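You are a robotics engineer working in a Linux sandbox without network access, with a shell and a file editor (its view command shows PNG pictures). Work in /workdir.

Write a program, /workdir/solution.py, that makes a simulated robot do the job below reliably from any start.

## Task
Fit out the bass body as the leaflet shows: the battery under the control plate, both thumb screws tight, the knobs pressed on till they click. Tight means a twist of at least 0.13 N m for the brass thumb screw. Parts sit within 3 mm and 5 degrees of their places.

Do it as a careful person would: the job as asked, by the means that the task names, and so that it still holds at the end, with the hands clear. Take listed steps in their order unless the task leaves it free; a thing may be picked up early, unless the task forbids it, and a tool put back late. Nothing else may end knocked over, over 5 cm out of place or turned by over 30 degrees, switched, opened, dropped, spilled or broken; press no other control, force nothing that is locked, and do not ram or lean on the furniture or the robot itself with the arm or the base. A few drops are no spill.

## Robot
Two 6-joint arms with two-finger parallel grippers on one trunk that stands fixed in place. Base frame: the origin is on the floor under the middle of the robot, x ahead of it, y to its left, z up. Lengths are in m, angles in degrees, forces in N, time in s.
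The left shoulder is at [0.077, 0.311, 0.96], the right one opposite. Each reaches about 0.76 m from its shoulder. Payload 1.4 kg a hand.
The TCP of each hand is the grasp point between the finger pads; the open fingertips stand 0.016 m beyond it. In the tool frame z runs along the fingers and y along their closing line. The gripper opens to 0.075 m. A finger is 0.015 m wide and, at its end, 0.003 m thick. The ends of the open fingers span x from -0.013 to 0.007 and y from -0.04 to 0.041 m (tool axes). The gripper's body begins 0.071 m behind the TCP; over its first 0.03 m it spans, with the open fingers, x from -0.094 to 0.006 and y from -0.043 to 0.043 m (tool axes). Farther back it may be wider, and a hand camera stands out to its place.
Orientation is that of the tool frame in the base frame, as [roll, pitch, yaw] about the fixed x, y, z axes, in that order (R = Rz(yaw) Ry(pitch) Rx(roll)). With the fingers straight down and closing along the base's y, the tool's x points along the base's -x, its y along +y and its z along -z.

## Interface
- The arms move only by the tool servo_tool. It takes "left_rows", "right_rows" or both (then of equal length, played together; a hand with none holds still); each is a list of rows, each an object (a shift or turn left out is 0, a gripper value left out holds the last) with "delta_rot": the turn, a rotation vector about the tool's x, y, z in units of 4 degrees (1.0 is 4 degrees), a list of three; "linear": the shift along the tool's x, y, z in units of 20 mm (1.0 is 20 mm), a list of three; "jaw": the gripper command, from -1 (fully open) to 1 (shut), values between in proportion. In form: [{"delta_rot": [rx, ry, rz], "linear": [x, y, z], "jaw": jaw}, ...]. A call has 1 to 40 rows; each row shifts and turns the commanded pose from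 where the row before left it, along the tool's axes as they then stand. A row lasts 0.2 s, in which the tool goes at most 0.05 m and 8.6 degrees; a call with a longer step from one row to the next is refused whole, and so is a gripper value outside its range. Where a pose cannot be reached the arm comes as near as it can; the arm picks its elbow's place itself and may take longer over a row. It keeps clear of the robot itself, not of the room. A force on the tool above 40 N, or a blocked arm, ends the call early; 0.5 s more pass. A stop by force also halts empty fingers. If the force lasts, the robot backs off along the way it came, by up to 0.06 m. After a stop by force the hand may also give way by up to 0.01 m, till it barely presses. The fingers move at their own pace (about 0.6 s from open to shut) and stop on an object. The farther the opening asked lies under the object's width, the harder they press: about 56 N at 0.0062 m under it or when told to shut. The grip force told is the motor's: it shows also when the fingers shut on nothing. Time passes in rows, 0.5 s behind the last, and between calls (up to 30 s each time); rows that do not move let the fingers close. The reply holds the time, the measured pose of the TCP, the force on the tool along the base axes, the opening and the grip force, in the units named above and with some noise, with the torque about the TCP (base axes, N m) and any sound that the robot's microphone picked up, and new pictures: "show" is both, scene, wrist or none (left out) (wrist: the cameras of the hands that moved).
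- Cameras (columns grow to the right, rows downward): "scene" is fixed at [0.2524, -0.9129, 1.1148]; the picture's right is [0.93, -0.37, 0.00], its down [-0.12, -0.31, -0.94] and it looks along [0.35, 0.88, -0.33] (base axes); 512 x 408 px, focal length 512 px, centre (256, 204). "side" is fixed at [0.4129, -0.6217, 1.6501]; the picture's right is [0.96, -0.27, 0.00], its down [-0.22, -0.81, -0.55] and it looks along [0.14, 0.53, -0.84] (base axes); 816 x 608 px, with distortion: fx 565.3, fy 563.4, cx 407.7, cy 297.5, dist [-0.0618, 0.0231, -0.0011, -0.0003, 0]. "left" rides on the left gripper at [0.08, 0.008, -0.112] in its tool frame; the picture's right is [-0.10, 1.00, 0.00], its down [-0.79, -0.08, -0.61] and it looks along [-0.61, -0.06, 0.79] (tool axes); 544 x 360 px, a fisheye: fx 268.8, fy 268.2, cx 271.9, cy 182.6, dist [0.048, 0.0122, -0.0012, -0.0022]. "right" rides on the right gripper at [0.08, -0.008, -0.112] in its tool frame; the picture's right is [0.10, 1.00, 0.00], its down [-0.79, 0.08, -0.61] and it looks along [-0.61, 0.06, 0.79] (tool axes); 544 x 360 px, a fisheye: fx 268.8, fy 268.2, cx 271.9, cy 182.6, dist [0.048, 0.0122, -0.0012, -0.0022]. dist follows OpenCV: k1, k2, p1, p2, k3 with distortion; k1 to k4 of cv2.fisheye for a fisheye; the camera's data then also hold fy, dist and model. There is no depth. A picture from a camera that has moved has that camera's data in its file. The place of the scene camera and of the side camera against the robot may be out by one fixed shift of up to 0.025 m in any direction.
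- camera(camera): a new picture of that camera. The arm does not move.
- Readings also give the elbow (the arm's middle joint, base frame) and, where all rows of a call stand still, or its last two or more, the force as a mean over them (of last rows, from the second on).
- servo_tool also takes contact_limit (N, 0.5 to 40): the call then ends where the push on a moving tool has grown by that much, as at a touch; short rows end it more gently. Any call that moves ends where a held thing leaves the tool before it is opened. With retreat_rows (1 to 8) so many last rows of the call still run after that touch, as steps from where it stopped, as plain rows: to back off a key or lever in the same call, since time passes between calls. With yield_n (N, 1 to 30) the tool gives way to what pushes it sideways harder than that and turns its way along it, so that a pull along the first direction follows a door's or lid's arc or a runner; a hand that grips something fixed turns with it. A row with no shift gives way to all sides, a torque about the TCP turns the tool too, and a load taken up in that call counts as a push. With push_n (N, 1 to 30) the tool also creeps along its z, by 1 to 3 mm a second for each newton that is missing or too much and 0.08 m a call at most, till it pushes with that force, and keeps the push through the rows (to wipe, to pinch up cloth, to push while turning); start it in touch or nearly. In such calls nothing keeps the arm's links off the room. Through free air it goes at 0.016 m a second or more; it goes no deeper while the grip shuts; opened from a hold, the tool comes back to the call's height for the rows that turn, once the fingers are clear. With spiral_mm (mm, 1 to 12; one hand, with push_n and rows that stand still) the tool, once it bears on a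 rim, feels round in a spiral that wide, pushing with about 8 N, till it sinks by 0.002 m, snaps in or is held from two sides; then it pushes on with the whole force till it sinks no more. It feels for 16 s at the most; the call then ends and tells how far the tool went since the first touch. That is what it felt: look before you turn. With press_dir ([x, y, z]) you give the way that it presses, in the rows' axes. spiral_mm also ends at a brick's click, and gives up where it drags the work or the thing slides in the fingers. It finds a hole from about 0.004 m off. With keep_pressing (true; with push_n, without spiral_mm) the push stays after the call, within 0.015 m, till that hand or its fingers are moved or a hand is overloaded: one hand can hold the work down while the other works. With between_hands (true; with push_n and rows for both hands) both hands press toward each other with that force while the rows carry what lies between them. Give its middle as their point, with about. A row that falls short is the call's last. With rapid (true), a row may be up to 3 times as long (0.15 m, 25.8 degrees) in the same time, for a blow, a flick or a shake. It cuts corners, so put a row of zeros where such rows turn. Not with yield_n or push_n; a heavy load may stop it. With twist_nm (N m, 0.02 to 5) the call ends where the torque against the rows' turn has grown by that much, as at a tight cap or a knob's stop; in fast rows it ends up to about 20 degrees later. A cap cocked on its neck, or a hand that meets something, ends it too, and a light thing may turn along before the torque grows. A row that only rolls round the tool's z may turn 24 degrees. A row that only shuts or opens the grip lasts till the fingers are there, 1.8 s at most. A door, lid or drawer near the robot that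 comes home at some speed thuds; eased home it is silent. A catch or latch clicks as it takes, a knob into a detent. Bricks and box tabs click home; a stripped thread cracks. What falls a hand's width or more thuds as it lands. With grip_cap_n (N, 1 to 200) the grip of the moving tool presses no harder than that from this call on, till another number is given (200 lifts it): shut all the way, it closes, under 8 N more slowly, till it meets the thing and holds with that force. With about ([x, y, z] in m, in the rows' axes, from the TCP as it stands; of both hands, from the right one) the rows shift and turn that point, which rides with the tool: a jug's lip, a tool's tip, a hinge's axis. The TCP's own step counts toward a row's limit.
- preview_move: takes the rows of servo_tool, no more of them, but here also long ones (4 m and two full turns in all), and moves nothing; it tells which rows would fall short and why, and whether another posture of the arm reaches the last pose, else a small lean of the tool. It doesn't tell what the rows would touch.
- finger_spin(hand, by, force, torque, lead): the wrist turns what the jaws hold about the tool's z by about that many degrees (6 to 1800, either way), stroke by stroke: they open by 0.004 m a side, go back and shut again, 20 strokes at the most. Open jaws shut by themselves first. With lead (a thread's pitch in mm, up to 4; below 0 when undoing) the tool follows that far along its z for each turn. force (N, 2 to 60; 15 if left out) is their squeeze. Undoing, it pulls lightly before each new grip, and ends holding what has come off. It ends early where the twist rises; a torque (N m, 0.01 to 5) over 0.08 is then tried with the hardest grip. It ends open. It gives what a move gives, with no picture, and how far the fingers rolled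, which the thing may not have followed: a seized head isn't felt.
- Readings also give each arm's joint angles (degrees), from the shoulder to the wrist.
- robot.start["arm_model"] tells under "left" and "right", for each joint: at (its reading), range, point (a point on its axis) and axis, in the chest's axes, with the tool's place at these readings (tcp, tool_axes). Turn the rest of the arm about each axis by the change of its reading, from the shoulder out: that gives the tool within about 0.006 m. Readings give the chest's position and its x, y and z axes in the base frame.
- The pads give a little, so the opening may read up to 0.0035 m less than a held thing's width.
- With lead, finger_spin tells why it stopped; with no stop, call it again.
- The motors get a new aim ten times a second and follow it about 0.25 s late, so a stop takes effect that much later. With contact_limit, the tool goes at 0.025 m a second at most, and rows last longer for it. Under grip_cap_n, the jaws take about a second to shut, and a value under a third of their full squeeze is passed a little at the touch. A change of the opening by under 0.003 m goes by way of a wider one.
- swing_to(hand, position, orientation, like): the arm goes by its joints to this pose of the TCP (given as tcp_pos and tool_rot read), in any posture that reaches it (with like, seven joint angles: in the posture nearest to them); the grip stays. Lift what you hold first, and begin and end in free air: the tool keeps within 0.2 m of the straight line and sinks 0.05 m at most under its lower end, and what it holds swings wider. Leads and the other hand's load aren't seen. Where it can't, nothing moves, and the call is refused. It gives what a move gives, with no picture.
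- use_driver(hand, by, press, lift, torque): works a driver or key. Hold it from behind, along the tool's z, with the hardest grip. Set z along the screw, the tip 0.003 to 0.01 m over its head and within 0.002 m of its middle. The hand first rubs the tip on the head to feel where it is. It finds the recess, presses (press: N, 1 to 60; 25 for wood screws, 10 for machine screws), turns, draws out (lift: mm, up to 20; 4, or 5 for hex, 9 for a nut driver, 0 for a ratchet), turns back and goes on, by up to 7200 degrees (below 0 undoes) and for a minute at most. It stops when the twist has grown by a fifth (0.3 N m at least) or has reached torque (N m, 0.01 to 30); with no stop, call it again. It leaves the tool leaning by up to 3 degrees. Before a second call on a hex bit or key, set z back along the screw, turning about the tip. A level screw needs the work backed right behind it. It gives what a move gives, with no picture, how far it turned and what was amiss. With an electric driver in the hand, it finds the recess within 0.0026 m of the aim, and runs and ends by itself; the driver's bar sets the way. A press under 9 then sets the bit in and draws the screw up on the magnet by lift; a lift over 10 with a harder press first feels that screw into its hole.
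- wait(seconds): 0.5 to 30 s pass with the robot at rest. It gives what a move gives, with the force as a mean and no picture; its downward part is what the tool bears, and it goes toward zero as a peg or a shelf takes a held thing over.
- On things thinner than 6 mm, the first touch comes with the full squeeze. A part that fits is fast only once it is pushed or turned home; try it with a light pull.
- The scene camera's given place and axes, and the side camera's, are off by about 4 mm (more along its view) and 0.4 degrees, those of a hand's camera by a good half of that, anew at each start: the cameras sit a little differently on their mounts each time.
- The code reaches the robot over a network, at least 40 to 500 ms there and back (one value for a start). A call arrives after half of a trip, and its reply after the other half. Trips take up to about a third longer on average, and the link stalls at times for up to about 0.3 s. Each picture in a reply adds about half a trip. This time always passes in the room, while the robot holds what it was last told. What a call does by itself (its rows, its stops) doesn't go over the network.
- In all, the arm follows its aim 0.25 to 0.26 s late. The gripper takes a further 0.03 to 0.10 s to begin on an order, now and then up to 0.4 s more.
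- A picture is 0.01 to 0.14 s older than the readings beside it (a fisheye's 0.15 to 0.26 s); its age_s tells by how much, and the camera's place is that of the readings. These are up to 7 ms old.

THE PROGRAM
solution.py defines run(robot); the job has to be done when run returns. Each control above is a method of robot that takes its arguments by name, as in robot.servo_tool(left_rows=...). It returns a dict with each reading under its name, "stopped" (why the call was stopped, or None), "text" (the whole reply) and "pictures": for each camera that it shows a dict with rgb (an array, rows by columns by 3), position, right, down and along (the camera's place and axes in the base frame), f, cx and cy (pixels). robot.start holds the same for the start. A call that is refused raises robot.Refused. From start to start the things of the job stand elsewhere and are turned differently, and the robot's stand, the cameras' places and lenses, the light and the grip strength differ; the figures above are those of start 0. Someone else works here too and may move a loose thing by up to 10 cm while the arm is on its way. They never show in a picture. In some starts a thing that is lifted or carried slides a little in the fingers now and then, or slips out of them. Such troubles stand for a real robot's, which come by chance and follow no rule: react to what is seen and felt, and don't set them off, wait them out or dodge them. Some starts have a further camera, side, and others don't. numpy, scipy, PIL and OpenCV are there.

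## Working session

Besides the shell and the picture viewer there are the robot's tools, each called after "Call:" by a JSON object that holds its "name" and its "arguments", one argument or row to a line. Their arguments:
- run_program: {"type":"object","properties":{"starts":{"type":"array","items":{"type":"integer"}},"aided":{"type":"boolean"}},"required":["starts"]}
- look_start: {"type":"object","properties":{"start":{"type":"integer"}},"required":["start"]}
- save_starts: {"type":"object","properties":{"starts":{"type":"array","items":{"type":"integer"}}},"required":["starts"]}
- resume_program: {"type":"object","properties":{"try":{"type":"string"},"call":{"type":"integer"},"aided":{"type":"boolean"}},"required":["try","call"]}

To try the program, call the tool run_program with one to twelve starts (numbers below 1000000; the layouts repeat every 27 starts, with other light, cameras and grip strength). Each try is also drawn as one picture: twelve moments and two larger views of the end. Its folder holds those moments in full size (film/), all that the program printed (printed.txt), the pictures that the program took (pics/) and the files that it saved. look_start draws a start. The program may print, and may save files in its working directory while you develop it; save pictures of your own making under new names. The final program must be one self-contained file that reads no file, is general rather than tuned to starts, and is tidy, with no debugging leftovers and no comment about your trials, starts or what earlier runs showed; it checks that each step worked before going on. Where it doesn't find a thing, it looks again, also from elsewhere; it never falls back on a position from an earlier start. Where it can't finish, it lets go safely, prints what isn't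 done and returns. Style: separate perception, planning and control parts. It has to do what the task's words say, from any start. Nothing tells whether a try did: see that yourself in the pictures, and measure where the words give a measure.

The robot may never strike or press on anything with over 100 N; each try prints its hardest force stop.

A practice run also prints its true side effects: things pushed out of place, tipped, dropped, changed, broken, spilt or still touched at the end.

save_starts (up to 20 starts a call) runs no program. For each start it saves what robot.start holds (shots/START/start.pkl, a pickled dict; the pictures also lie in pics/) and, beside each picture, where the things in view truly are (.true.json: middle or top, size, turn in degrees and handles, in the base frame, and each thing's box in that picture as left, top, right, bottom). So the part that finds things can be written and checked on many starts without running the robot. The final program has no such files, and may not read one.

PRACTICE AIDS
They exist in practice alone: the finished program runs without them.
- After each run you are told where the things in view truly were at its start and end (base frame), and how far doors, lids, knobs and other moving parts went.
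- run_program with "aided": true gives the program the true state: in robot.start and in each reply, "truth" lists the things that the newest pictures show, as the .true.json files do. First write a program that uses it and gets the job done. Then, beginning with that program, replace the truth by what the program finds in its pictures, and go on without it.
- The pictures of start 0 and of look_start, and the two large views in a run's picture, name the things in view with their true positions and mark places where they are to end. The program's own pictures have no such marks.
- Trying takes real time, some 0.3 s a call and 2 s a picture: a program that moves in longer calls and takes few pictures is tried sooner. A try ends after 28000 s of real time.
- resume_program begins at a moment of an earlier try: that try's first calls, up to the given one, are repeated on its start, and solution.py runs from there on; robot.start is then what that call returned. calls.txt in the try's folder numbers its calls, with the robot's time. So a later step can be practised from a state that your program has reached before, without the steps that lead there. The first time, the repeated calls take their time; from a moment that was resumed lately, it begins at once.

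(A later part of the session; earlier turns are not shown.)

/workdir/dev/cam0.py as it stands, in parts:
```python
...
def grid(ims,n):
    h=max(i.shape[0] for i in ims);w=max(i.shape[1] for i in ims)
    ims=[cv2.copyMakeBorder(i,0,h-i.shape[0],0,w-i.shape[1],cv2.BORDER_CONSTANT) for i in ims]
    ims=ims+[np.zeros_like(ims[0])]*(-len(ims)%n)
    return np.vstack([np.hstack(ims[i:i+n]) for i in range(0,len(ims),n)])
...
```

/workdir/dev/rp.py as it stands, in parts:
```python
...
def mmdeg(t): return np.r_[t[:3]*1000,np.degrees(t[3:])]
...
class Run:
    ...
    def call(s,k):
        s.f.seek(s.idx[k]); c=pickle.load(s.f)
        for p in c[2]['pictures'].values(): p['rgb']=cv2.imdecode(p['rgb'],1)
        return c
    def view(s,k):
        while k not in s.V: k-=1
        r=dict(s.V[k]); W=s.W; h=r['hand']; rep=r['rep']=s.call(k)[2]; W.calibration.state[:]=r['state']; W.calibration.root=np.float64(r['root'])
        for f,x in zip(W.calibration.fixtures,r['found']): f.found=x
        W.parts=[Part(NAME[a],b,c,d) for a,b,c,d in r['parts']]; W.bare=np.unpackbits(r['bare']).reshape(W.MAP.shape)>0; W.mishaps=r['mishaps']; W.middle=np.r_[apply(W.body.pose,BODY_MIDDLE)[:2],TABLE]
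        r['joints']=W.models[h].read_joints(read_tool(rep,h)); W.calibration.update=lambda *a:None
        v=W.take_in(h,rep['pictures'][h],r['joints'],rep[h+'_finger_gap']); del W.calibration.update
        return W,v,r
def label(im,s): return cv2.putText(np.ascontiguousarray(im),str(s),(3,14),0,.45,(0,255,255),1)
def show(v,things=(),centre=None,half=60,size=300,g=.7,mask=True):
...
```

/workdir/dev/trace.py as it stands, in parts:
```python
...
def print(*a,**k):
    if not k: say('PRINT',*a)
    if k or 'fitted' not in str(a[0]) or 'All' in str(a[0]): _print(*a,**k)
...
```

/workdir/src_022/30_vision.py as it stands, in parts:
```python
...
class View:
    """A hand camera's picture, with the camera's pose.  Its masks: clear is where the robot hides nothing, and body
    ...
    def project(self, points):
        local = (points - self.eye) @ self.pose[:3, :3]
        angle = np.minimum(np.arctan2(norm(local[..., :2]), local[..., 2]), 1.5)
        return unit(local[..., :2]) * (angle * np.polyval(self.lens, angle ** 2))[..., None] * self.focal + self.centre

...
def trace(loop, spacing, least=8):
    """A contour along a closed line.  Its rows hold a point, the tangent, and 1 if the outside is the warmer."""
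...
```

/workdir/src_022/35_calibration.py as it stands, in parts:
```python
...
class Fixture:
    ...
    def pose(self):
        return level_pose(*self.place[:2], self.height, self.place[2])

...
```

```bash
cd /workdir/dev; cat > n.py <<'E'
from rp import *
ims=[]
for run,n in (('022',47),('022',74),('021',48),('022',116)):
    R=Run(run,n); c=[]
    for k,r in R.V.items():
        v=View(R.call(0)[2]['pictures'][r['hand']],r['pose']); P=np.c_[np.full(40,.165),np.linspace(-.45,.45,40),np.full(40,.893)]; u=v.project(P)
        ok=(u>0).all(1)&(u<(544,230)).all(1)&((P-v.eye)@v.pose[:3,2]>0)
        c.append((ok.sum(),k))
    for _,k in sorted(c)[-2:]:
        W,v,r=R.view(k); print(n,k,_,v.eye,mmdeg(W.models['left'].errors[0]),mmdeg(W.models['right'].errors[0]))
        L=[np.c_[np.full(200,x),np.linspace(-.45,.45,200),np.full(200,z)] for x,z in ((.165,.893),(.165,.8))]
        ims.append(label(show(v,L,size=640,mask=False)[:424],f'{n}:{k}'))
wr('a',grid(ims[:6],2))
R=Run('022',74)
for k in range(62,71): r=R.call(k)[2]; print(k,r['time'],r['right_finger_gap'],r['right_wrist_force'],r['right_tcp_pos'],r.get('heard'))
E
python n.py
```

```text
47 17 6 [ 0.21 -0.12  1.01] [ 0.   0.   0.   0.  -0.8  0. ] [-0.02  0.01 -1.13 -0.48 -0.88  0.  ]
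47 7 12 [ 0.27 -0.03  1.04] [ 0.   0.   0.   0.  -0.8  0. ] [ 0.   -0.   -3.54  0.01 -1.24  0.  ]
74 74 7 [ 0.2  -0.08  1.  ] [-4.14 -1.22 -2.93 -0.05 -0.46  0.  ] [ 4.21  1.14 -1.56 -0.4  -1.06  0.  ]
74 7 12 [ 0.27 -0.03  1.04] [ 0.   0.   0.   0.  -0.8  0. ] [ 0.   -0.   -4.52  0.05 -1.44  0.  ]
48 7 14 [ 0.27 -0.05  1.04] [ 0.   0.   0.   0.  -0.8  0. ] [-0.    0.    0.65  0.11 -0.43  0.  ]
48 26 16 [0.27 0.15 1.05] [-1.16  4.58 -1.26 -0.2  -0.57  0.  ] [ 1.14 -4.55  0.71  0.07 -0.21  0.  ]
116 740 0 [0.41 0.08 0.82] [-0.35 -0.41 -3.7   0.07 -0.91  0.  ] [ 0.72  0.55  0.67 -0.01 -1.    0.  ]
116 757 0 [0.41 0.08 0.81] [-0.26 -0.41 -3.73  0.07 -0.91  0.  ] [ 0.67  0.53  0.67 -0.02 -1.01  0.  ]
62 174.7 0.0047 [-12.3, 0.4, -1.1] [0.5763, -0.2457, 0.7724] None
63 180.7 0.0047 [2.1, -0.5, 0.4] [0.3114, 0.024, 0.8219] None
64 181.9 0.0047 [-0.1, 0.1, -1.5] [0.3114, 0.0237, 0.822] None
65 183.3 0.0047 [-0.9, -0.5, -0.7] [0.3085, 0.0237, 0.8152] None
66 184.4 0.0047 [1.0, 0.5, -0.7] [0.3102, 0.0254, 0.8111] None
67 185.4 0.0047 [-0.1, -0.3, -1.1] [0.3088, 0.0254, 0.8089] None
68 186.4 0.0047 [-4.8, -4.8, 0.5] [0.3091, 0.025, 0.8052] None
69 188.0 0.0002 [0.4, -0.4, 1.3] [0.3101, 0.0264, 0.8005] None
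70 188.9 0.0002 [-0.5, 0.2, 0.0] [0.3103, 0.0259, 0.8009] None
```

View /workdir/v/a.png

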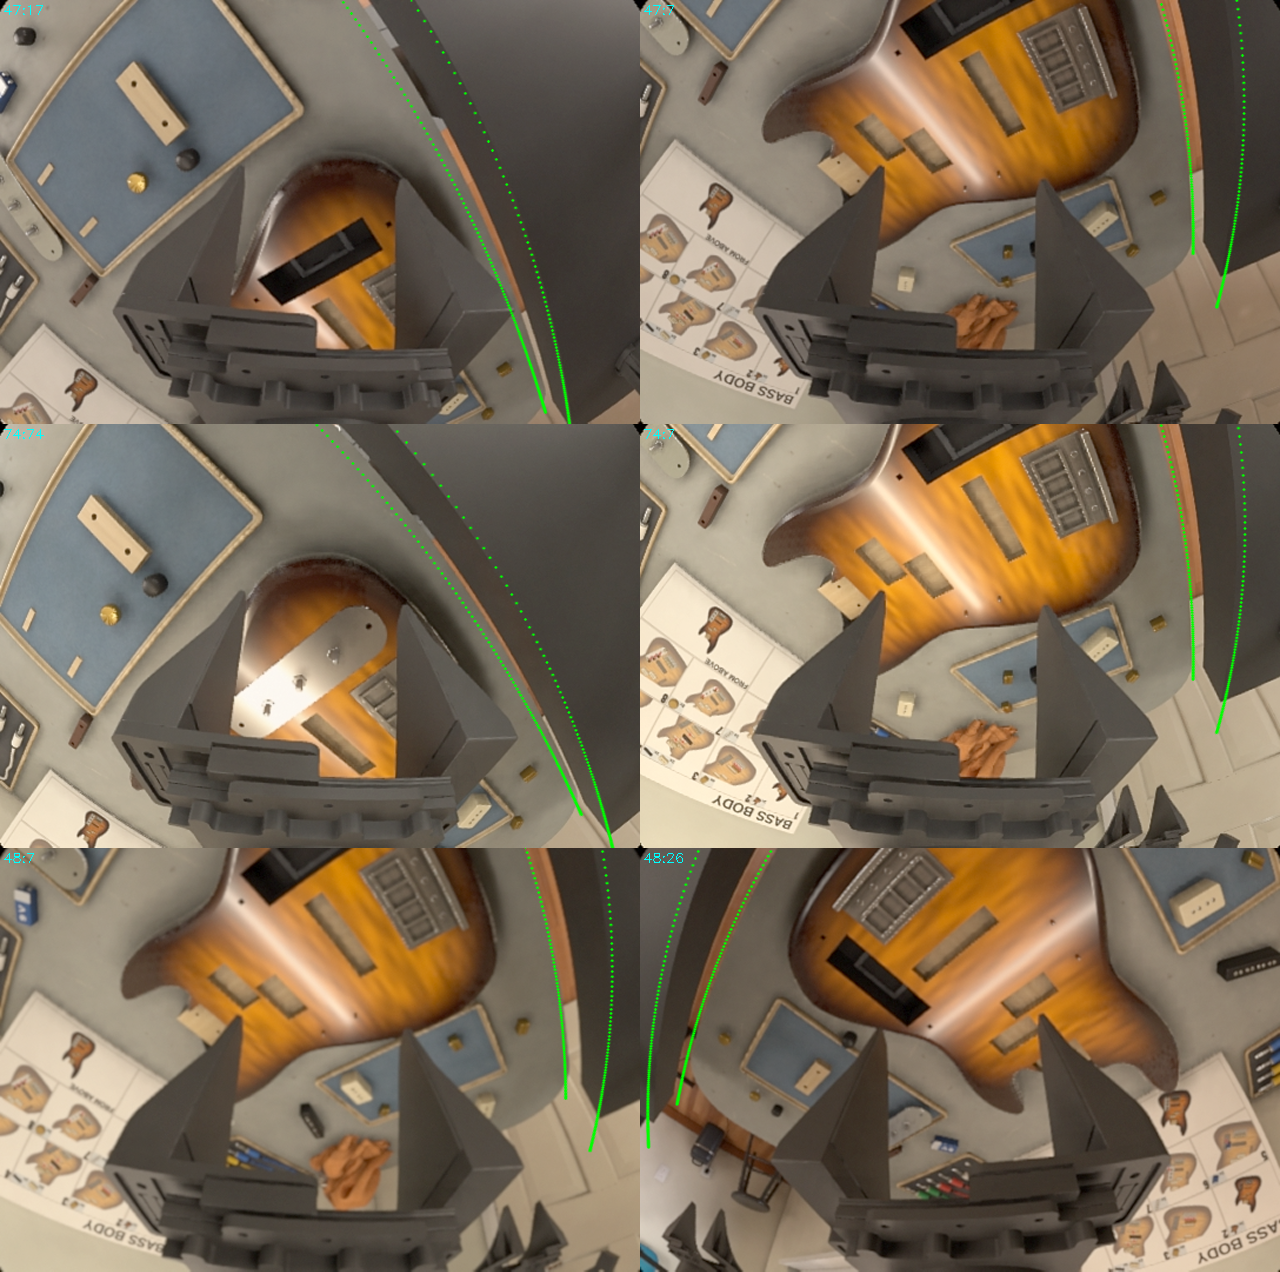

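```bash
cd /workdir; for n in 38 51 39 46 52 53; do echo == $n; N=90000 W=200 ./tt 022 $n 'seatfit|PECK|SABO' | grep -A2 SABO | grep -v 'SABO\|^--'; done; python - <<'E'
import glob,re,numpy as np,collections
D=collections.defaultdict(list)
for f in glob.glob('runs/021*/trace.txt')+glob.glob('runs/019*/trace.txt'):
    for l in open(f):
        if ' seatfit ' in l and 'STRAYED' not in l:
            s=re.findall(r'(-?\d\.\d\d)/(\d\.\d\d)',l); D[l.split()[2]].append((float(s[0][0]),float(s[0][1]),round(float(s[1][0])-float(s[0][0]),2)))
for k in D: a=np.array(D[k]); print(k,len(a),'score',np.sort(a[:,0])[:6],'inview',np.sort(a[:,1])[:4],'gain',np.sort(a[:,2])[-5:])
E
```

```text
== 38
83 seatfit saddle STRAYED 0.69/1.00 [-1.4 -1. 0.6 0.3 -0.1 -0.8] 0.94/1.00 [7.1 -0. 3.1 1.1 4. -2.8] TRUE [-0. -3.3 2.7] yaw+1 tilt0 z0.778
106 PECK [0. 0.] 4.6 False [1.3 0.7]
180 seatfit cream STRAYED 0.63/0.63 [0.2 2.1 0.5 0.2 0.3 -0. ] 1.00/0.74 [0.1 2.6 5.6 14.3 3. 0.5] TRUE [0.7 0.3 0.4] yaw+0 tilt14 z0.768
208 PECK [0. 0.] 3.2 True [-0.6 -1.7]
246 seatfit long 0.59/0.85 [1.4 -0.2 0.2 -0.2 0.1 1.2] 0.74/0.59 [-2.2 -0.5 2.5 -9.2 -7.5 1.5] TRUE [0.6 -0.1 4.8] yaw-1 tilt49 z0.767
== 51
54 seatfit saddle STRAYED 0.51/1.00 [-0.5 0.3 -0. 0.1 -0.1 -1. ] 0.73/1.00 [-1.4 -4.4 1.5 3.7 1. 1.9] TRUE [-1.7 -9.3 4.3] yaw-1 tilt0 z0.778
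76 PECK [0. 0.] -0.2 True [-0.4 0.5]
113 seatfit cream 0.41/0.75 [1.6 0.7 -0.5 0. 0.4 0.4] 0.51/0.50 [4.6 5.2 -2.6 -6.1 9.5 -1.8] TRUE [6.4 -5. 12.5] yaw+1 tilt0 z0.774
135 PECK [0. 0.] -0.1 True [-0.5 -0.8]
167 seatfit long STRAYED 0.83/0.84 [0.2 0.2 -0. -0. -0. -0.2] 1.06/1.00 [0. 5.3 7.3 8.9 0.2 0. ] TRUE [0.9 -2.5 -1.3] yaw+0 tilt8 z0.768
== 39
50 seatfit rest 0.18/1.00 [-0.2 3.7 -0.2 0.5 0.4 1.5] 0.32/1.00 [-1.5 -10.9 4.3 -19.4 -1.7 0.2] TRUE [4.4 -16.2 -0.8] yaw+0 tilt90 z0.769
79 PECK [0. 0.] -2.0 True [0.3 0.5]
117 seatfit battery 0.00/0.00 [0. -1.2 -1.2 -0.3 -0. 0. ] 0.00/0.00 [-1.2 -0.8 -1.5 -1.4 0.4 0.4] TRUE [-3.3 1. 4.4] yaw+0 tilt8 z0.740
158 seatfit plate 0.62/0.64 [-2.1 -0.3 -0.6 -0.4 1.8 -0.4] 0.60/0.75 [-4.1 -0.3 7. 5. 5.8 -1.6] TRUE [-4.2 1.1 7.6] yaw-1 tilt5 z0.772
== 46
75 seatfit rest 0.19/1.00 [0.1 -0.3 0.2 0. -0.4 0. ] 0.15/1.00 [-1.9 1. 1.2 -13.3 3.8 0.7] TRUE [2.6 -16.9 -1.2] yaw+0 tilt90 z0.769
135 PECK [0. 0.] 3.1 False [0.5 0.1]
186 seatfit battery STRAYED 0.97/0.50 [3.8 2. 1.4 0.3 0.3 -0.4] 1.21/0.55 [3.5 3.9 6. 6.9 -0.7 -0.8] TRUE [2.1 -1.9 -0.8] yaw+0 tilt0 z0.742
213 PECK [0. 0.] 4.7 False [-0.2 -0.7]
318 seatfit plate STRAYED 0.12/0.85 [-0.5 2.4 0.2 -0.1 -0.4 1.6] 0.47/0.84 [-6.1 2.9 11.1 15.4 -0.6 0. ] TRUE [-1.3 1.2 0.9] yaw+0 tilt0 z0.777
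345 PECK [0. 0.] 2.4 True [0.2 -0.4]
== 52
77 seatfit screw 0.41/1.00 [0.9 -0.7 -0.2 0.1 0. 0. ] 0.35/1.00 [2.8 -2.6 -1. 1. -0.6 0.3] TRUE [-5.8 2.6 6.1] yaw+140 tilt0 z0.775
110 PECK [0. 0.] -0.2 True [1.3 1. ]
183 PECK [0. 0.] 14.3 False [-1.7 0.4]
184 PECK [0. 0.] 11.9 False [2.1 -0.6]
== 53
78 seatfit screw 0.78/1.00 [-2.7 0.9 -0.2 -0.1 -0.4 0. ] 0.81/1.00 [-3.7 -0.7 1.1 0.9 -1.3 0.1] TRUE [-0.9 -5.7 6.1] yaw+50 tilt0 z0.775
150 PECK [0. 0.] 2.0 True [-0.2 -0.9]
saddle 92 score [0.63 0.64 0.66 0.67 0.72 0.72] inview [1. 1. 1. 1.] gain [0.13 0.13 0.15 0.15 0.18]
cream 45 score [0.8  0.8  0.81 0.81 0.81 0.82] inview [0.61 0.61 0.62 0.62] gain [0.05 0.07 0.08 0.12 0.13]
long 22 score [0.84 0.87 0.89 0.9  0.95 0.98] inview [0.52 0.52 0.52 0.52] gain [0.   0.   0.01 0.01 0.01]
rest 23 score [0.37 0.91 0.93 1.   1.07 1.08] inview [1. 1. 1. 1.] gain [0.01 0.01 0.01 0.01 0.11]
battery 24 score [0.   0.   0.   0.94 1.01 1.04] inview [0.   0.   0.   0.41] gain [0.01 0.01 0.02 0.03 0.09]
plate 24 score [0.75 0.76 0.78 0.82 0.82 0.83] inview [0.59 0.6  0.6  0.61] gain [0.05 0.07 0.09 0.09 0.11]
screw 46 score [0.31 0.63 0.71 0.8  0.82 0.82] inview [1. 1. 1. 1.] gain [0.06 0.08 0.09 0.09 0.11]
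knob 33 score [0.82 0.83 0.84 0.85 0.86 0.86] inview [0.98 1.   1.   1.  ] gain [0.04 0.06 0.06 0.06 0.08]
```

```bash
cd /workdir; ls; ls src; wc -l src/*; cat src/17_parts.py
```

```text
__pycache__
build.py
dev
e.py
ed.py
pics
plan.sh
pp
runs
shots
solution.py
src
src_015
src_017
src_019
src_021
src_022
start0
tr.py
tt
v
00_head.py
10_geometry.py
15_shapes.py
17_parts.py
20_arm_model.py
30_vision.py
35_calibration.py
40_parts_seen.py
45_world.py
50_planning.py
60_control.py
65_skills.py
70_job.py
    16 src/00_head.py
    75 src/10_geometry.py
    74 src/15_shapes.py
    79 src/17_parts.py
   112 src/20_arm_model.py
   154 src/30_vision.py
   225 src/35_calibration.py
   249 src/40_parts_seen.py
   222 src/45_world.py
   369 src/50_planning.py
   143 src/60_control.py
   246 src/65_skills.py
   208 src/70_job.py
  2172 total


def bevelled(length, width, low, high, radius, bevel, x=0.0):
    return np.vstack([block(length, width, low + bevel, high - bevel, x, 0, radius),
                      block(length - 2 * bevel, width - 2 * bevel, low, high, x, 0, radius)])


@dataclass(eq=False)
class Kind:
    """A kind of part.  Its frame lies in its middle, and has the body's axes when the part is in its seat."""
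    name: str
    side: str               # the hand on whose side such parts are laid out
    colour: str
    pieces: list            # its convex pieces, the main one first
    marks: list             # lines on its upper face
    period: int             # the turn about z that leaves it as it was; 0 if it is round
    seats: list             # where its middle belongs, in the body's frame (mm)
    entry: float            # how far above its seat it stands if it misses it (mm)
    holds: list             # where the fingers may take it: (point, direction across the fingers, width)
    hold_height: float      # how far above such a point the fingertips then are (mm)
    rests: tuple = ()       # the turns from upright in which it may lie as well
    patch: np.ndarray = None    # a stretch of its upper face that hasn't its colour

    def __post_init__(self):
        self.corners = np.vstack(self.pieces)
        self.radius = norm(self.corners).max()
        self.faces = ConvexHull(self.pieces[0]).equations

    def resting(self, rest, step, whole_turn=False):
        """The part lying this way on the level z = 0, at all yaws that differ."""
        period = self.period if abs(rest[2, 2]) > 0.9 and not whole_turn else 360
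        return shift(z=-apply(rest, self.corners)[:, 2].min()) @ turn(Z, np.arange(0, period or 1, step)) @ rest


UPRIGHT, ON_SIDES, ON_END, UPSIDE_DOWN = np.eye(4), turn(X, (90, -90)), turn(Y, 90), turn(X, 180)
ON_TIP_AND_RIM = turn(Y, 53)
TERMINAL_PATCH = oblong(13.5, 24, 7.9, 14.8)
SHAFTS = [step * SHAFT_PITCH for step in (1, 0, -1)]

SADDLE = Kind(
    "saddle", "left", "brass", [bevelled(21.5, 14.5, -7.5, 7.5, 0.9, 0.9)], marks=[oblong(20, 4.5, 7.5)], period=180,
    seats=[(-65.2, y, 10.2) for y in (-28.2, -9.4, 9.4, 28.2)], entry=4.2,
    holds=[((0, y, 0), 90, 22) for y in (0, -3.5, 3.5)] + [((0, 0, 0), 0, 15)], hold_height=7.4,
    rests=(*ON_SIDES, ON_END, UPSIDE_DOWN))
CREAM_PICKUP = Kind(
    "cream pickup", "left", "cream", [bevelled(28, 55, -12, 12.5, 4.1, 1.5)],
    marks=[circle(3.8, 12.5, 0, y) for y in (-13.55, -5.5, 5.5, 13.55)], period=180,
    seats=[(124.25, -20.95, 0), (91.7, 21, 0)], entry=11,
    holds=[((0, y, 0), 90, 28) for y in (0, -16, 16)] + [((x, 0, 0), 0, 55) for x in (0, -6, 6)], hold_height=10.8,
    rests=(ON_SIDES[0], ON_END, UPSIDE_DOWN))
LONG_PICKUP = Kind(
    "long pickup", "left", "black", [bevelled(19.3, 93.4, -12, 11.5, 3.8, 1.1)],
    marks=[circle(4.9, 11.5, 0, 19.05 * pair + side) for pair in (-1.5, -0.5, 0.5, 1.5) for side in (-4, 4)],
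    period=180, seats=[(0, 0, 0)], entry=11,
    holds=[((0, y, 0), 90, 20) for y in (0, -18, 18, -36, 36)], hold_height=10.8, rests=(ON_END, UPSIDE_DOWN))
THUMB_REST = Kind(
    "thumb rest", "right", "rosewood", [bevelled(64, 14, -8, 8, 1.5, 1.4)],
    marks=[circle(4.55, 8, x) for x in (-22.1, 22.1)], period=180, seats=[(61.5, 84.4, 8)], entry=8,
    holds=[((x, 0, 0), 0, 14) for x in (0, -22, 22)] + [((0, 0, 0), 90, 64)], hold_height=4, rests=(ON_SIDES[0],))
BATTERY = Kind(
    "battery", "right", "blue", [bevelled(45.4, 25.2, -8.5, 7.9, 0.9, 0.5, -0.7)], marks=[TERMINAL_PATCH], period=360,
    seats=[(CAVITY_X, CAVITY_Y, -25.2)], entry=5.5,
    holds=[((0, y, 0), 90, 48) for y in (0, -5, 5)] + [((x, 0, 0), 0, 26) for x in (0, -14, 14)], hold_height=7,
    rests=(*ON_SIDES, UPSIDE_DOWN), patch=TERMINAL_PATCH)
PLATE = Kind(
    "control plate", "right", "chrome", [block(169, 50, -3.5, -2, radius=22.5)]
    + [cylinder(6, -2, 14, x) for x in SHAFTS] + [cylinder(16, -14.5, -3.5, x) for x in SHAFTS],
    marks=[circle(4.1, -2, x) for x in (-74, 74)], period=180, seats=[(CAVITY_X, CAVITY_Y, 3)], entry=11,
    holds=[((0, 0, 0), direction, 6) for direction in range(0, 180, 15)], hold_height=13.5)
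SCREW = Kind(
    "thumb screw", "right", "brass",
    [np.vstack([cylinder(19.5, 1.5, 9.3), cylinder(18.1, 0.8, 10)]), cylinder(3.6, -10, 0.8)], marks=[], period=0,
    seats=[(CAVITY_X + x, CAVITY_Y, 7.1) for x in (SCREW_SPAN, -SCREW_SPAN)], entry=4.5,
    holds=[((0, 0, 5.4), 0, 20)], hold_height=2.5, rests=(ON_END, ON_TIP_AND_RIM, UPSIDE_DOWN))
KNOB = Kind(
    "knob", "right", "black", [np.vstack([cylinder(19.5, -9.5, 5.6), circle(13.5, 8.8)])], marks=[], period=0,
    seats=[(CAVITY_X + x, CAVITY_Y, 14) for x in SHAFTS], entry=13,
    holds=[((0, 0, 0), 0, 20)], hold_height=3, rests=(ON_END, UPSIDE_DOWN))
KINDS = (SADDLE, CREAM_PICKUP, LONG_PICKUP, THUMB_REST, BATTERY, PLATE, SCREW, KNOB)
```

```bash
cd /workdir; cat src/50_planning.py
```

```text
# ======================================================================================================
# Planning
# ======================================================================================================

FINGERTIPS = MM * np.array([0.0, 0.0, 8.0])        # the point of the tool's frame that holds a part
PICK_SPARE, RELEASE_SPARE = 0.009, 0.006           # how much wider than the part the fingers must be able to open
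APPROACH = 0.025                                   # from how high the fingers come straight down
SCREW_GAP, STROKE_LIFT, STROKE_STEP = 0.034, 0.014, 7


def hand_pose(point, heading, tilt):
    """The tool with its fingertips at a point, the fingers leaning from straight down toward a heading."""
    return shift(*point) @ turn(Z, heading) @ turn(Y, -tilt) @ FINGERS_DOWN @ shift(*-FINGERTIPS)


def raised(pose, height):
    return shift(z=height) @ pose


def outline_points(loops, spacing):
    return np.vstack([np.vstack([loop, trace(loop, spacing, 1)[:, :3]]) for loop in loops])


def combinations(*ranges):
    return (grid.ravel() for grid in np.meshgrid(*ranges))


def lowest(costs):
    return np.unravel_index(np.argmin(costs), costs.shape)


class Hand:
    """Points on the outside of the gripper, its camera and the wrist, in the tool's frame.  The fingers' tips are
    there a second time, where they will be once they have shut on a part."""
    BACK = MM * np.array([(7.5, 22, -51), (7.5, 6.5, -13), (7.5, 2.5, 13), (5, 2.5, 16), (-7, 2.5, 16),
                          (-22, 3, -7), (-50, 6, -48), (-92, 22, -49)])
    TIP = np.array([point for point in outline_points([BACK], 0.003) if point[2] > -0.008])
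    EDGE = np.vstack([TIP] + [point for point in outline_points([BACK], 0.009) if point[2] <= -0.008])
    FINGERS = np.vstack(both_fingers(np.vstack([EDGE, EDGE * (1, 0, 1), TIP * (1, 0, 1) - 4 * MM * Y]), 0))
    HOUSING = outline_points([oblong(108, 96, z, -44) for z in (-68, -105)] + [oblong(70, 12, -122, 45)]
                             + [oblong(28, 48, -114, 86), oblong(40, 48, -137, 97)]
                             + [oblong(72, 72, z, -44) for z in (-150, -200, -250)], 0.02)
    POINTS = np.vstack([FINGERS, HOUSING])
    SPREAD = np.outer(np.repeat([0.5, -0.5, 0], [len(FINGERS) // 2] * 2 + [len(HOUSING)]), Y)
    TIPS = np.flatnonzero((POINTS[:, 2] > -0.005) & (dot(POINTS, SPREAD) >= 0))

    @classmethod
    def points(cls, gaps):
        return cls.POINTS + np.multiply.outer(gaps, cls.SPREAD)


class Grasps:
    """The ways to hold a kind of part, each with a width and a cost.  poses[way, twin] is the tool's pose in the
    part's frame; the twins of one way are alike by the part's symmetry.  Leaning far back, the hand may also keep
    its distance and hold with the corners of its pads.  An upturned screw is held by its shank."""
    LEANS = [(tilt, 0) for tilt in range(-42, 55, 6)] + [(tilt, 6) for tilt in (-39, -37, -35)]

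    def __init__(self, kind):
        table = [(shift(*(MM * np.array(point))) @ turn(Z, heading + side) @ turn(Y, face)
                  @ hand_pose(MM * np.array([back, 0, kind.hold_height + higher]), 0, tilt),
                  width * MM, 0.15 * higher ** 2 + np.hypot(*point[:2]) / 15 + abs(tilt) / 60 + bool(face) + back)
                 for point, heading, width in kind.holds for side in range(0, kind.period or 180, 180)
                 for face in range(0, 360 if kind.rests else 1, 90) for higher in (0, 2, 4)
                 for tilt, back in self.LEANS]
        if kind is SCREW:
            table += [(UPSIDE_DOWN @ hand_pose(MM * (1.5 * np.sign(tilt) * X + 11 * Z), 0, tilt), 4 * MM, 1.5)
                      for tilt in (-48, -42, -36, -30, 42, 48, 54)]
        poses, self.widths, self.costs = (np.array(column) for column in zip(*table))
        self.poses = turn(Z, np.arange(0, 360, kind.period or 10)) @ poses[:, None]


GRASPS = {kind: Grasps(kind) for kind in KINDS}


@dataclass
class Transfer:
    """One hand takes a part by a grasp and brings it to a target pose: a seat, or a place to take it anew.
    In a pinch the part may turn as the fingers shut, and so be narrower than width."""
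    hand: str
    grasp: np.ndarray
    width: float
    target: np.ndarray
    seat: int = None
    pinch: bool = False


@dataclass
class Push:
    """One hand sets its shut fingers down at a tool pose, aims lower by press, and draws them along a way."""
    hand: str
    tool: np.ndarray
    way: np.ndarray
    press: float


class Pecks:
    """Where to try next to lower a part into its seat, and whether it has gone in.

    The height at which it comes to stand is known only to a few millimetres, but differences are exact.  So a try that
    leaves doubt is followed by others farther out, and is repeated once one of those has stood clearly higher."""

    def __init__(self, kind):
        self.entry, self.tries = kind.entry * MM, []

    def is_low(self, height):
        highest = max(height for height, _ in self.tries)
        return height < np.clip(highest - 0.6 * self.entry, 0.35 * self.entry, 0.8 * self.entry)

    def went_in(self, offset, miss):
        """miss: where the tool stands, from its aim.  A part that is far aside hasn't gone in, however low it is."""
        height = miss[2] if norm((offset + miss)[:2]) < 5 * MM else max(miss[2], self.entry)
        self.tries.append((height, offset))
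        return self.is_low(height)

    def offsets(self):
        for number in range(8):
            yield apply(turn(Z, 137.5 * number), X) * 1.1 * MM * np.sqrt(max(number - 1, 0))
            height, offset = min(self.tries, key=lambda tried: tried[0])
            if self.is_low(height):
                yield offset


class Planner:
    """Chooses poses and routes for the hands among the known things, less some parts and plus imagined ones."""

    REGRASP_COST = 2.5
    CROWDING = (8 * MM, 0.7), (4 * MM, 0.8), (2 * MM, np.inf)       # what it costs to have something this near

    def __init__(self, world, *without, imagined=()):
        self.world, self.widened = world, {}
        self.heights = world.heights([part for part in (*world.parts, *imagined) if part not in without])

    def is_clear(self, points, beside, below):
        """Whether each set of points keeps these distances from what is beside it and what is below it."""
        if beside not in self.widened:
            self.widened[beside] = cv2.dilate(self.heights, disc(round(beside / World.MAP.cell)))
        over_things = points[..., 2] - World.MAP.look_up(self.widened[beside], points) > below
        at_slab = points[..., 0] < SLAB_HIGH[0] + beside
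        at_slab[at_slab] = np.maximum(SLAB_LOW - points[at_slab], points[at_slab] - SLAB_HIGH).max(-1) < beside
        return (over_things & ~at_slab).all(-1)

    def strain(self, hand, tools, gaps):
        """What each tool pose costs for being near a joint's end, an obstacle or a pose at which something went
        wrong; infinite where it can't be had."""
        model = self.world.models[hand]
        margins = np.minimum(*(model.margin(model.rough_joints(raised(tools, height))) + allowance
                               for height, allowance in ((0, 0), (APPROACH, 3))))
        costs = np.where(margins > 2, 3 * np.maximum(1 - margins / 20, 0) ** 2, np.inf)
        able = np.isfinite(costs)
        numbers, points = np.flatnonzero(able), apply(tools[able], Hand.points(np.broadcast_to(gaps, able.shape)[able]))
        for distance, cost in self.CROWDING:
            crowded = ~self.is_clear(points, distance, 1.4 * MM)
            numbers, points = numbers[crowded], points[crowded]
            costs.flat[numbers] += cost
        for pose in self.world.mishaps:
            offsets = norm((tools - pose).swapaxes(-1, -2))
            costs += 3 * np.exp(-norm(offsets / (0.5, 0.5, 0.5, 0.06)) ** 2)
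        return costs

    def opening(self, hand, tool, width):
        """A generous gap for the fingers around a part, as far as there is room."""
        gaps = np.minimum(width + np.array([0.024, 0.018, 0.013, PICK_SPARE, RELEASE_SPARE]), FULL_GAP)
        costs = self.strain(hand, np.tile(tool, (len(gaps), 1, 1)), gaps) + (0, 0.2, 0.6, 1.5, 3)
        return gaps[np.argmin(costs) if np.isfinite(costs.min()) else -1]

    def grasp_costs(self, kind, pose, spare):
        """For a part at a pose: the strain of each grasp, by hand, way and twin."""
        grasps = GRASPS[kind]
        return np.array([self.strain(hand, pose @ grasps.poses, grasps.widths[:, None] + spare) for hand in HANDS])

    def seat_cost(self, kind, seat):
        """The least that it costs to hold a part in a seat."""
        costs = self.grasp_costs(kind, self.world.seat_pose(kind, seat), RELEASE_SPARE)
        return (2 * costs.min(2) + GRASPS[kind].costs).min()

    def free_spots(self, kind):
        """Roomy points of bare, level ground at several distances from each arm and between the arms, and a map of
        the room there is at each cell."""
        on_body = np.abs(self.heights - BODY_TOP) < MM
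        near = self.world.work_area() & (World.MAP.xy[..., 0] > SLAB_HIGH[0] + 0.035)
        level = cv2.morphologyEx(self.heights, cv2.MORPH_GRADIENT, disc(1)) < MM
        free = level & (self.world.bare & near | on_body)
        room = World.MAP.cell * cv2.distanceTransform(np.uint8(free), cv2.DIST_L2, 5)
        merit = np.minimum(room, kind.radius + 0.035) - (room < 0.018)
        spans = [model.span(World.MAP.xy) for model in self.world.models.values()]
        merits = [merit - on_body - 0.7 * np.abs(span - wanted) - 0.02 * np.abs(World.MAP.xy[..., 1])
                  for span in spans for wanted in (0.3, 0.38, 0.46, 0.54, 0.6)]
        merits += [merit - 0.1 * sum(np.abs(span - wanted) for span in spans) for wanted in (0.4, 0.55)]
        cells = sorted({lowest(-merit) for merit in merits})
        return [np.r_[World.MAP.xy[cell], self.heights[cell]] for cell in cells], room

    def resting_places(self, kind, rests, step=20, whole_turn=False):
        spots, room = self.free_spots(kind)
        footprint = np.vstack([kind.corners * share for share in (0.3, 0.65, 1.0)])
        poses = np.reshape([shift(*spot) @ pose for spot in spots for rest in rests
                            for pose in kind.resting(rest, step, whole_turn)], (-1, 4, 4))
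        return poses[World.MAP.look_up(room, apply(poses, footprint)).min(1) > 0.008]

    def transfer(self, part, seat):
        """The first transfer of the cheapest chain that brings a part to a seat, or None if there is no chain."""
        kind, grasps, targets = part.kind, GRASPS[part.kind], [self.world.seat_pose(part.kind, seat)]
        take = self.grasp_costs(kind, part.pose, PICK_SPARE)
        put = [2 * self.grasp_costs(kind, targets[0], RELEASE_SPARE).min(2)]
        if not np.isfinite(take.min() + put[0].min()):
            return None
        drop = 4 * MM * (kind is SCREW and tilt_of(part.pose) > 150)     # the fingers stand out beyond a held shank
        for rests, good_enough in (((), 0.7), ((UPRIGHT,), 12), (kind.rests, np.inf)):
            for place in raised(self.resting_places(kind, rests), drop):
                risk = 2 * (kind is SCREW and tilt_of(place) < 1) + (place[2, 3] > BODY_TOP)
                targets.append(place)
                put.append(self.grasp_costs(kind, place, PICK_SPARE).min(2) + risk)
            onward = self.chain_costs(np.array(put), grasps.costs)
            totals = take + onward.min(0)[..., None]
            if totals.min() < onward[0].min() + self.REGRASP_COST + good_enough:
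                hand, way, twin = lowest(totals)
                best = np.argmin(onward[:, hand, way])
                end_twin = np.argmin(self.grasp_costs(kind, targets[best], RELEASE_SPARE)[hand, way])
                grasp = grasps.poses[way, twin]
                target = targets[best] @ grasps.poses[way, end_twin] @ invert(grasp)
                return Transfer(HANDS[hand], grasp, grasps.widths[way], target, None if best else seat)
        return None

    def chain_costs(self, put, holding):
        """By target, hand and way: what it costs to put a part there and to bring it on to the first target."""
        onward = put + holding
        onward[1:] = np.inf
        for _ in range(4):
            again = self.REGRASP_COST + (put + onward.min(0)).min((1, 2), keepdims=True)
            onward[1:] = (put + holding + again)[1:]
        return onward

    def pinch(self, part, hand):
        """For a part that no grasp suits: a transfer to a handier place with the fingers askew, or None."""
        model, middle, top = self.world.models[hand], part.pieces[0].mean(0), part.pieces[0][:, 2].max()
        count, random, size = 80000, np.random.default_rng(len(self.world.mishaps)), part.kind.radius + 0.008
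        headings, tilts, rolls = random.uniform((-90, -40, -45), (90, 70, 45), (count, 3)).T
        tools = hand_pose(middle, model.bearing(middle) + headings, tilts) @ turn(Z, rolls)
        tools[:, :3, 3] += random.uniform((-size, -size, 0), (size, size, top - middle[2] + 0.003), (count, 3))
        tools = tools[model.margin(model.rough_joints(tools)) > 2]

        def depth(gap):
            points = apply(invert(part.pose) @ tools, Hand.points(gap)[Hand.TIPS])
            return np.minimum(points - part.kind.pieces[0].min(0), part.kind.pieces[0].max(0) - points).min(-1).max(-1)

        tools = tools[depth(0.0) > 3 * MM][:4000]
        gaps = np.arange(0.032, FULL_GAP, 0.007)
        costs = np.array([np.where(depth(gap) < -3.5 * MM, self.strain(hand, tools, gap), np.inf) for gap in gaps])
        tips, along = apply(tools, [FINGERTIPS]), unit(np.cross(tools[:, None, :3, 1], Z))
        swung_into = World.MAP.look_up(self.heights, tips + along * np.linspace(-size, size, 15)[:, None]).max(1)
        costs += 0.03 / depth(0.0) + 6 * np.abs(tools[:, 2, 1]) + 30 * gaps[:, None]
        costs += 60 * norm((tips[:, 0] - middle)[:, :2]) + 1.5 * (swung_into > part.pieces[0][:, 2].min() + 3 * MM)
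        for _ in range(5 * np.isfinite(costs).any()):
            gap, best = lowest(costs)
            grasp = invert(part.pose) @ tools[best]
            place = self.place_for(hand, part, grasp, gaps[gap])
            if place is not None and np.isfinite(costs[gap, best]):
                return Transfer(hand, grasp, gaps[gap] - PICK_SPARE, place, pinch=True)
            costs[:, best] = np.inf
        return None

    def push(self, point, way, press):
        """The best push with the fingers' lowest end at a point, or None."""
        headings, tilts, rolls = combinations(range(-90, 91, 10), range(-40, 76, 5), range(-105, 106, 15))
        tools, costs = [], []
        for hand, model in self.world.models.items():
            poses = hand_pose(point, model.bearing(point) + headings, tilts) @ turn(Z, rolls)
            tips = apply(poses, Hand.points(0.0)[Hand.TIPS])
            poses[:, :3, 3] += point - tips.mean(1, where=tips[..., 2:] < tips[..., 2:].min(1, keepdims=True) + MM)
            tools.append(poses)
            start, end, leaving = (self.strain(hand, shift(*share * way) @ raised(poses, height), 0.0)
                                   for share, height in ((0, 3 * MM), (1, 3 * MM), (1.2, APPROACH)))
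            costs.append(start + np.minimum(end, 8) + leaving + np.abs(tilts) / 20)
        hand, best = lowest(np.array(costs))
        return Push(HANDS[hand], tools[hand][best], way, press) if np.isfinite(costs[hand][best]) else None

    def drag(self, part, hand):
        """For a part at the end of an arm's reach: a push, hooked over its far edge, that draws it nearer; or None."""
        model, piece = self.world.models[hand], part.pieces[0]
        top = np.r_[piece.mean(0)[:2], piece[:, 2].max()]
        if model.span(top) < 0.675:
            return None
        angles, corners = np.arange(-45, 46, 15), apply(part.pose, 1.3 * part.kind.corners)
        ways = turn(Z, model.bearing(top) + angles)[:, None, :3, 0] * -np.arange(0.004, 0.09, 0.004)[:, None]
        ground = World.MAP.look_up(self.heights, ways[..., None, :] + corners).max(-1)
        free = np.cumprod(ground < World.MAP.look_up(self.heights, top) + MM, 1)
        gains = free * norm(ways) * np.cos(np.radians(angles))[:, None] ** 2
        way = ways[lowest(-gains)]
        faces = ConvexHull(piece - piece.mean(0)).equations
        edge = 1 / np.max(faces[:, :3] @ unit(way) / faces[:, 3])
        pushes = (self.push(top - (edge + beyond * MM) * unit(way), way, 0.016) for beyond in (5, 1, -3))
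        return next(filter(None, pushes), None) if gains.max() > 0.015 else None

    def slide(self, distance):
        """A push in one of its pockets that slides the body so far along its own x, or None."""
        pose = self.world.body.pose
        way = (distance + np.sign(distance) * POCKET_PLAY) * pose[:3, 0]
        return self.push(apply(pose, PULL_POINT if distance > 0 else PUSH_POINT), way, 0.01)

    def place_for(self, hand, part, grasp, gap):
        """Where a hand can set down a part that it holds by a grasp, in the way that it lay before; or None."""
        rest = max((UPRIGHT, *part.kind.rests), key=lambda rest: rest[2] @ part.pose[2])
        places = self.resting_places(part.kind, [rest], 10, whole_turn=True)
        costs = self.strain(hand, places @ grasp, gap) + 3 * (places[:, 2, 3] > BODY_TOP)
        costs += 8 * np.abs(self.world.models[hand].span(places[:, :3, 3]) - 0.42)
        return places[np.argmin(costs)] if np.isfinite(costs).any() else None

    def stroke(self, hand, point):
        """The tool's poses through as long a clockwise stroke about an upright screw as the arm can make."""
        headings, strokes = self.world.models[hand].bearing(point) + np.arange(105, -106, -STROKE_STEP), []
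        for tilt in range(-12, 55, 6):
            poses = hand_pose(point, headings, tilt)
            able = np.all([self.strain(hand, raised(poses, lift), SCREW_GAP) < 3 for lift in (0, STROKE_LIFT)], 0)
            runs = [list(run) for can, run in itertools.groupby(range(len(poses)), able.__getitem__) if can]
            strokes += [(STROKE_STEP * len(run) - 2 * abs(tilt), poses[run]) for run in runs if len(run) > 3]
        return max(strokes, key=lambda stroke: stroke[0], default=(0, None))[1]

    def viewpoint(self, hand, point, distance, roll=0.0, tilt=-15.0):
        """A tool pose from which the camera has a point in the open upper half of its picture, from farther than the
        distance only if it can't get so near."""
        rolls, tilts, farther = combinations(np.arange(-105, 106, 15), np.arange(-45, 66, 5), (0, 0.025, 0.05, 0.08))
        spots = self.world.mounts[hand][:3, 3] + np.outer(distance + farther, unit(np.array([-0.3, 0, 1])))
        tools = hand_pose(point, self.world.models[hand].bearing(point) + rolls, tilts)
        tools[:, :3, 3] += (tools[:, :3, :3] @ (FINGERTIPS - spots)[..., None])[..., 0]
        costs = self.strain(hand, tools, FULL_GAP) + np.abs(rolls - roll) / 60 + np.abs(tilts - tilt) / 15
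        costs += 150 * farther + 100 * ~self.is_clear(apply(tools, Hand.points(FULL_GAP)), 0.018, 0.02)
        return tools[np.argmin(costs)] if costs.min() < 100 else None

    def lifted(self, hand, pose, points, height):
        """A tool pose raised to a height, with its points clear of the slab, and leaning outward or inward as far as
        the joints need for that."""
        model, pose = self.world.models[hand], raised(pose, max(0.0, height - pose[2, 3]))
        x, _, z = apply(pose, points).T
        pose = shift(np.max(SLAB_HIGH[0] + 0.022 - x[z < SLAB_HIGH[2] + 0.02], initial=0)) @ pose
        axis = unit(np.cross(pose[:3, 3] - model.foot[:3, 3], Z))
        leans = np.array(sorted(range(-30, 41), key=abs))
        poses = nudge(pose, np.outer(np.radians(leans), np.r_[0, 0, 0, axis]))
        return poses[np.argmax(np.minimum(model.margin(model.rough_joints(poses)), 4))]

    def route(self, hand, start, goal, load=()):
        """The two poses, over the start and over the goal, between which the joints can swing evenly."""
        model, points = self.world.models[hand], np.vstack([Hand.points(FULL_GAP), Hand.points(0.0), *load])
        for floor in np.arange(TABLE, 1.0, 0.01):
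            ends = np.array([self.lifted(hand, pose, points, floor) for pose in (start, goal)])
            swept = apply(model.true_pose(np.linspace(*model.joints_for(ends), 30)), points)
            if swept[..., 2].min() > TABLE + 0.05 and self.is_clear(swept, 0.018, 0.022).all():
                break
        return ends


def pull_needed(world):
    """How far the body must slide along its own x for all its seats to be in easy reach."""
    seats = np.array([world.seat_pose(kind, seat)[:3, 3] for kind in KINDS for seat in range(len(kind.seats))])
    farthest = np.min([model.span(seats) for model in world.models.values()], 0).max()
    return -np.sign(world.body.pose[0, 0]) * (farthest - 0.57) * (farthest > 0.66)


def next_seat(world, kind):
    """The seat to fill now.  In thought all are filled, and the handiest part is taken out until one is left."""
    seats = world.free_seats(kind)

    def cost(seat):
        others = [Part(kind, world.seat_pose(kind, other)) for other in seats if other != seat]
        return Planner(world, *world.loose(kind), imagined=others).seat_cost(kind, seat)

    while len(seats) > 1:
        seats.remove(min(reversed(seats), key=cost))
    return seats[0]
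```

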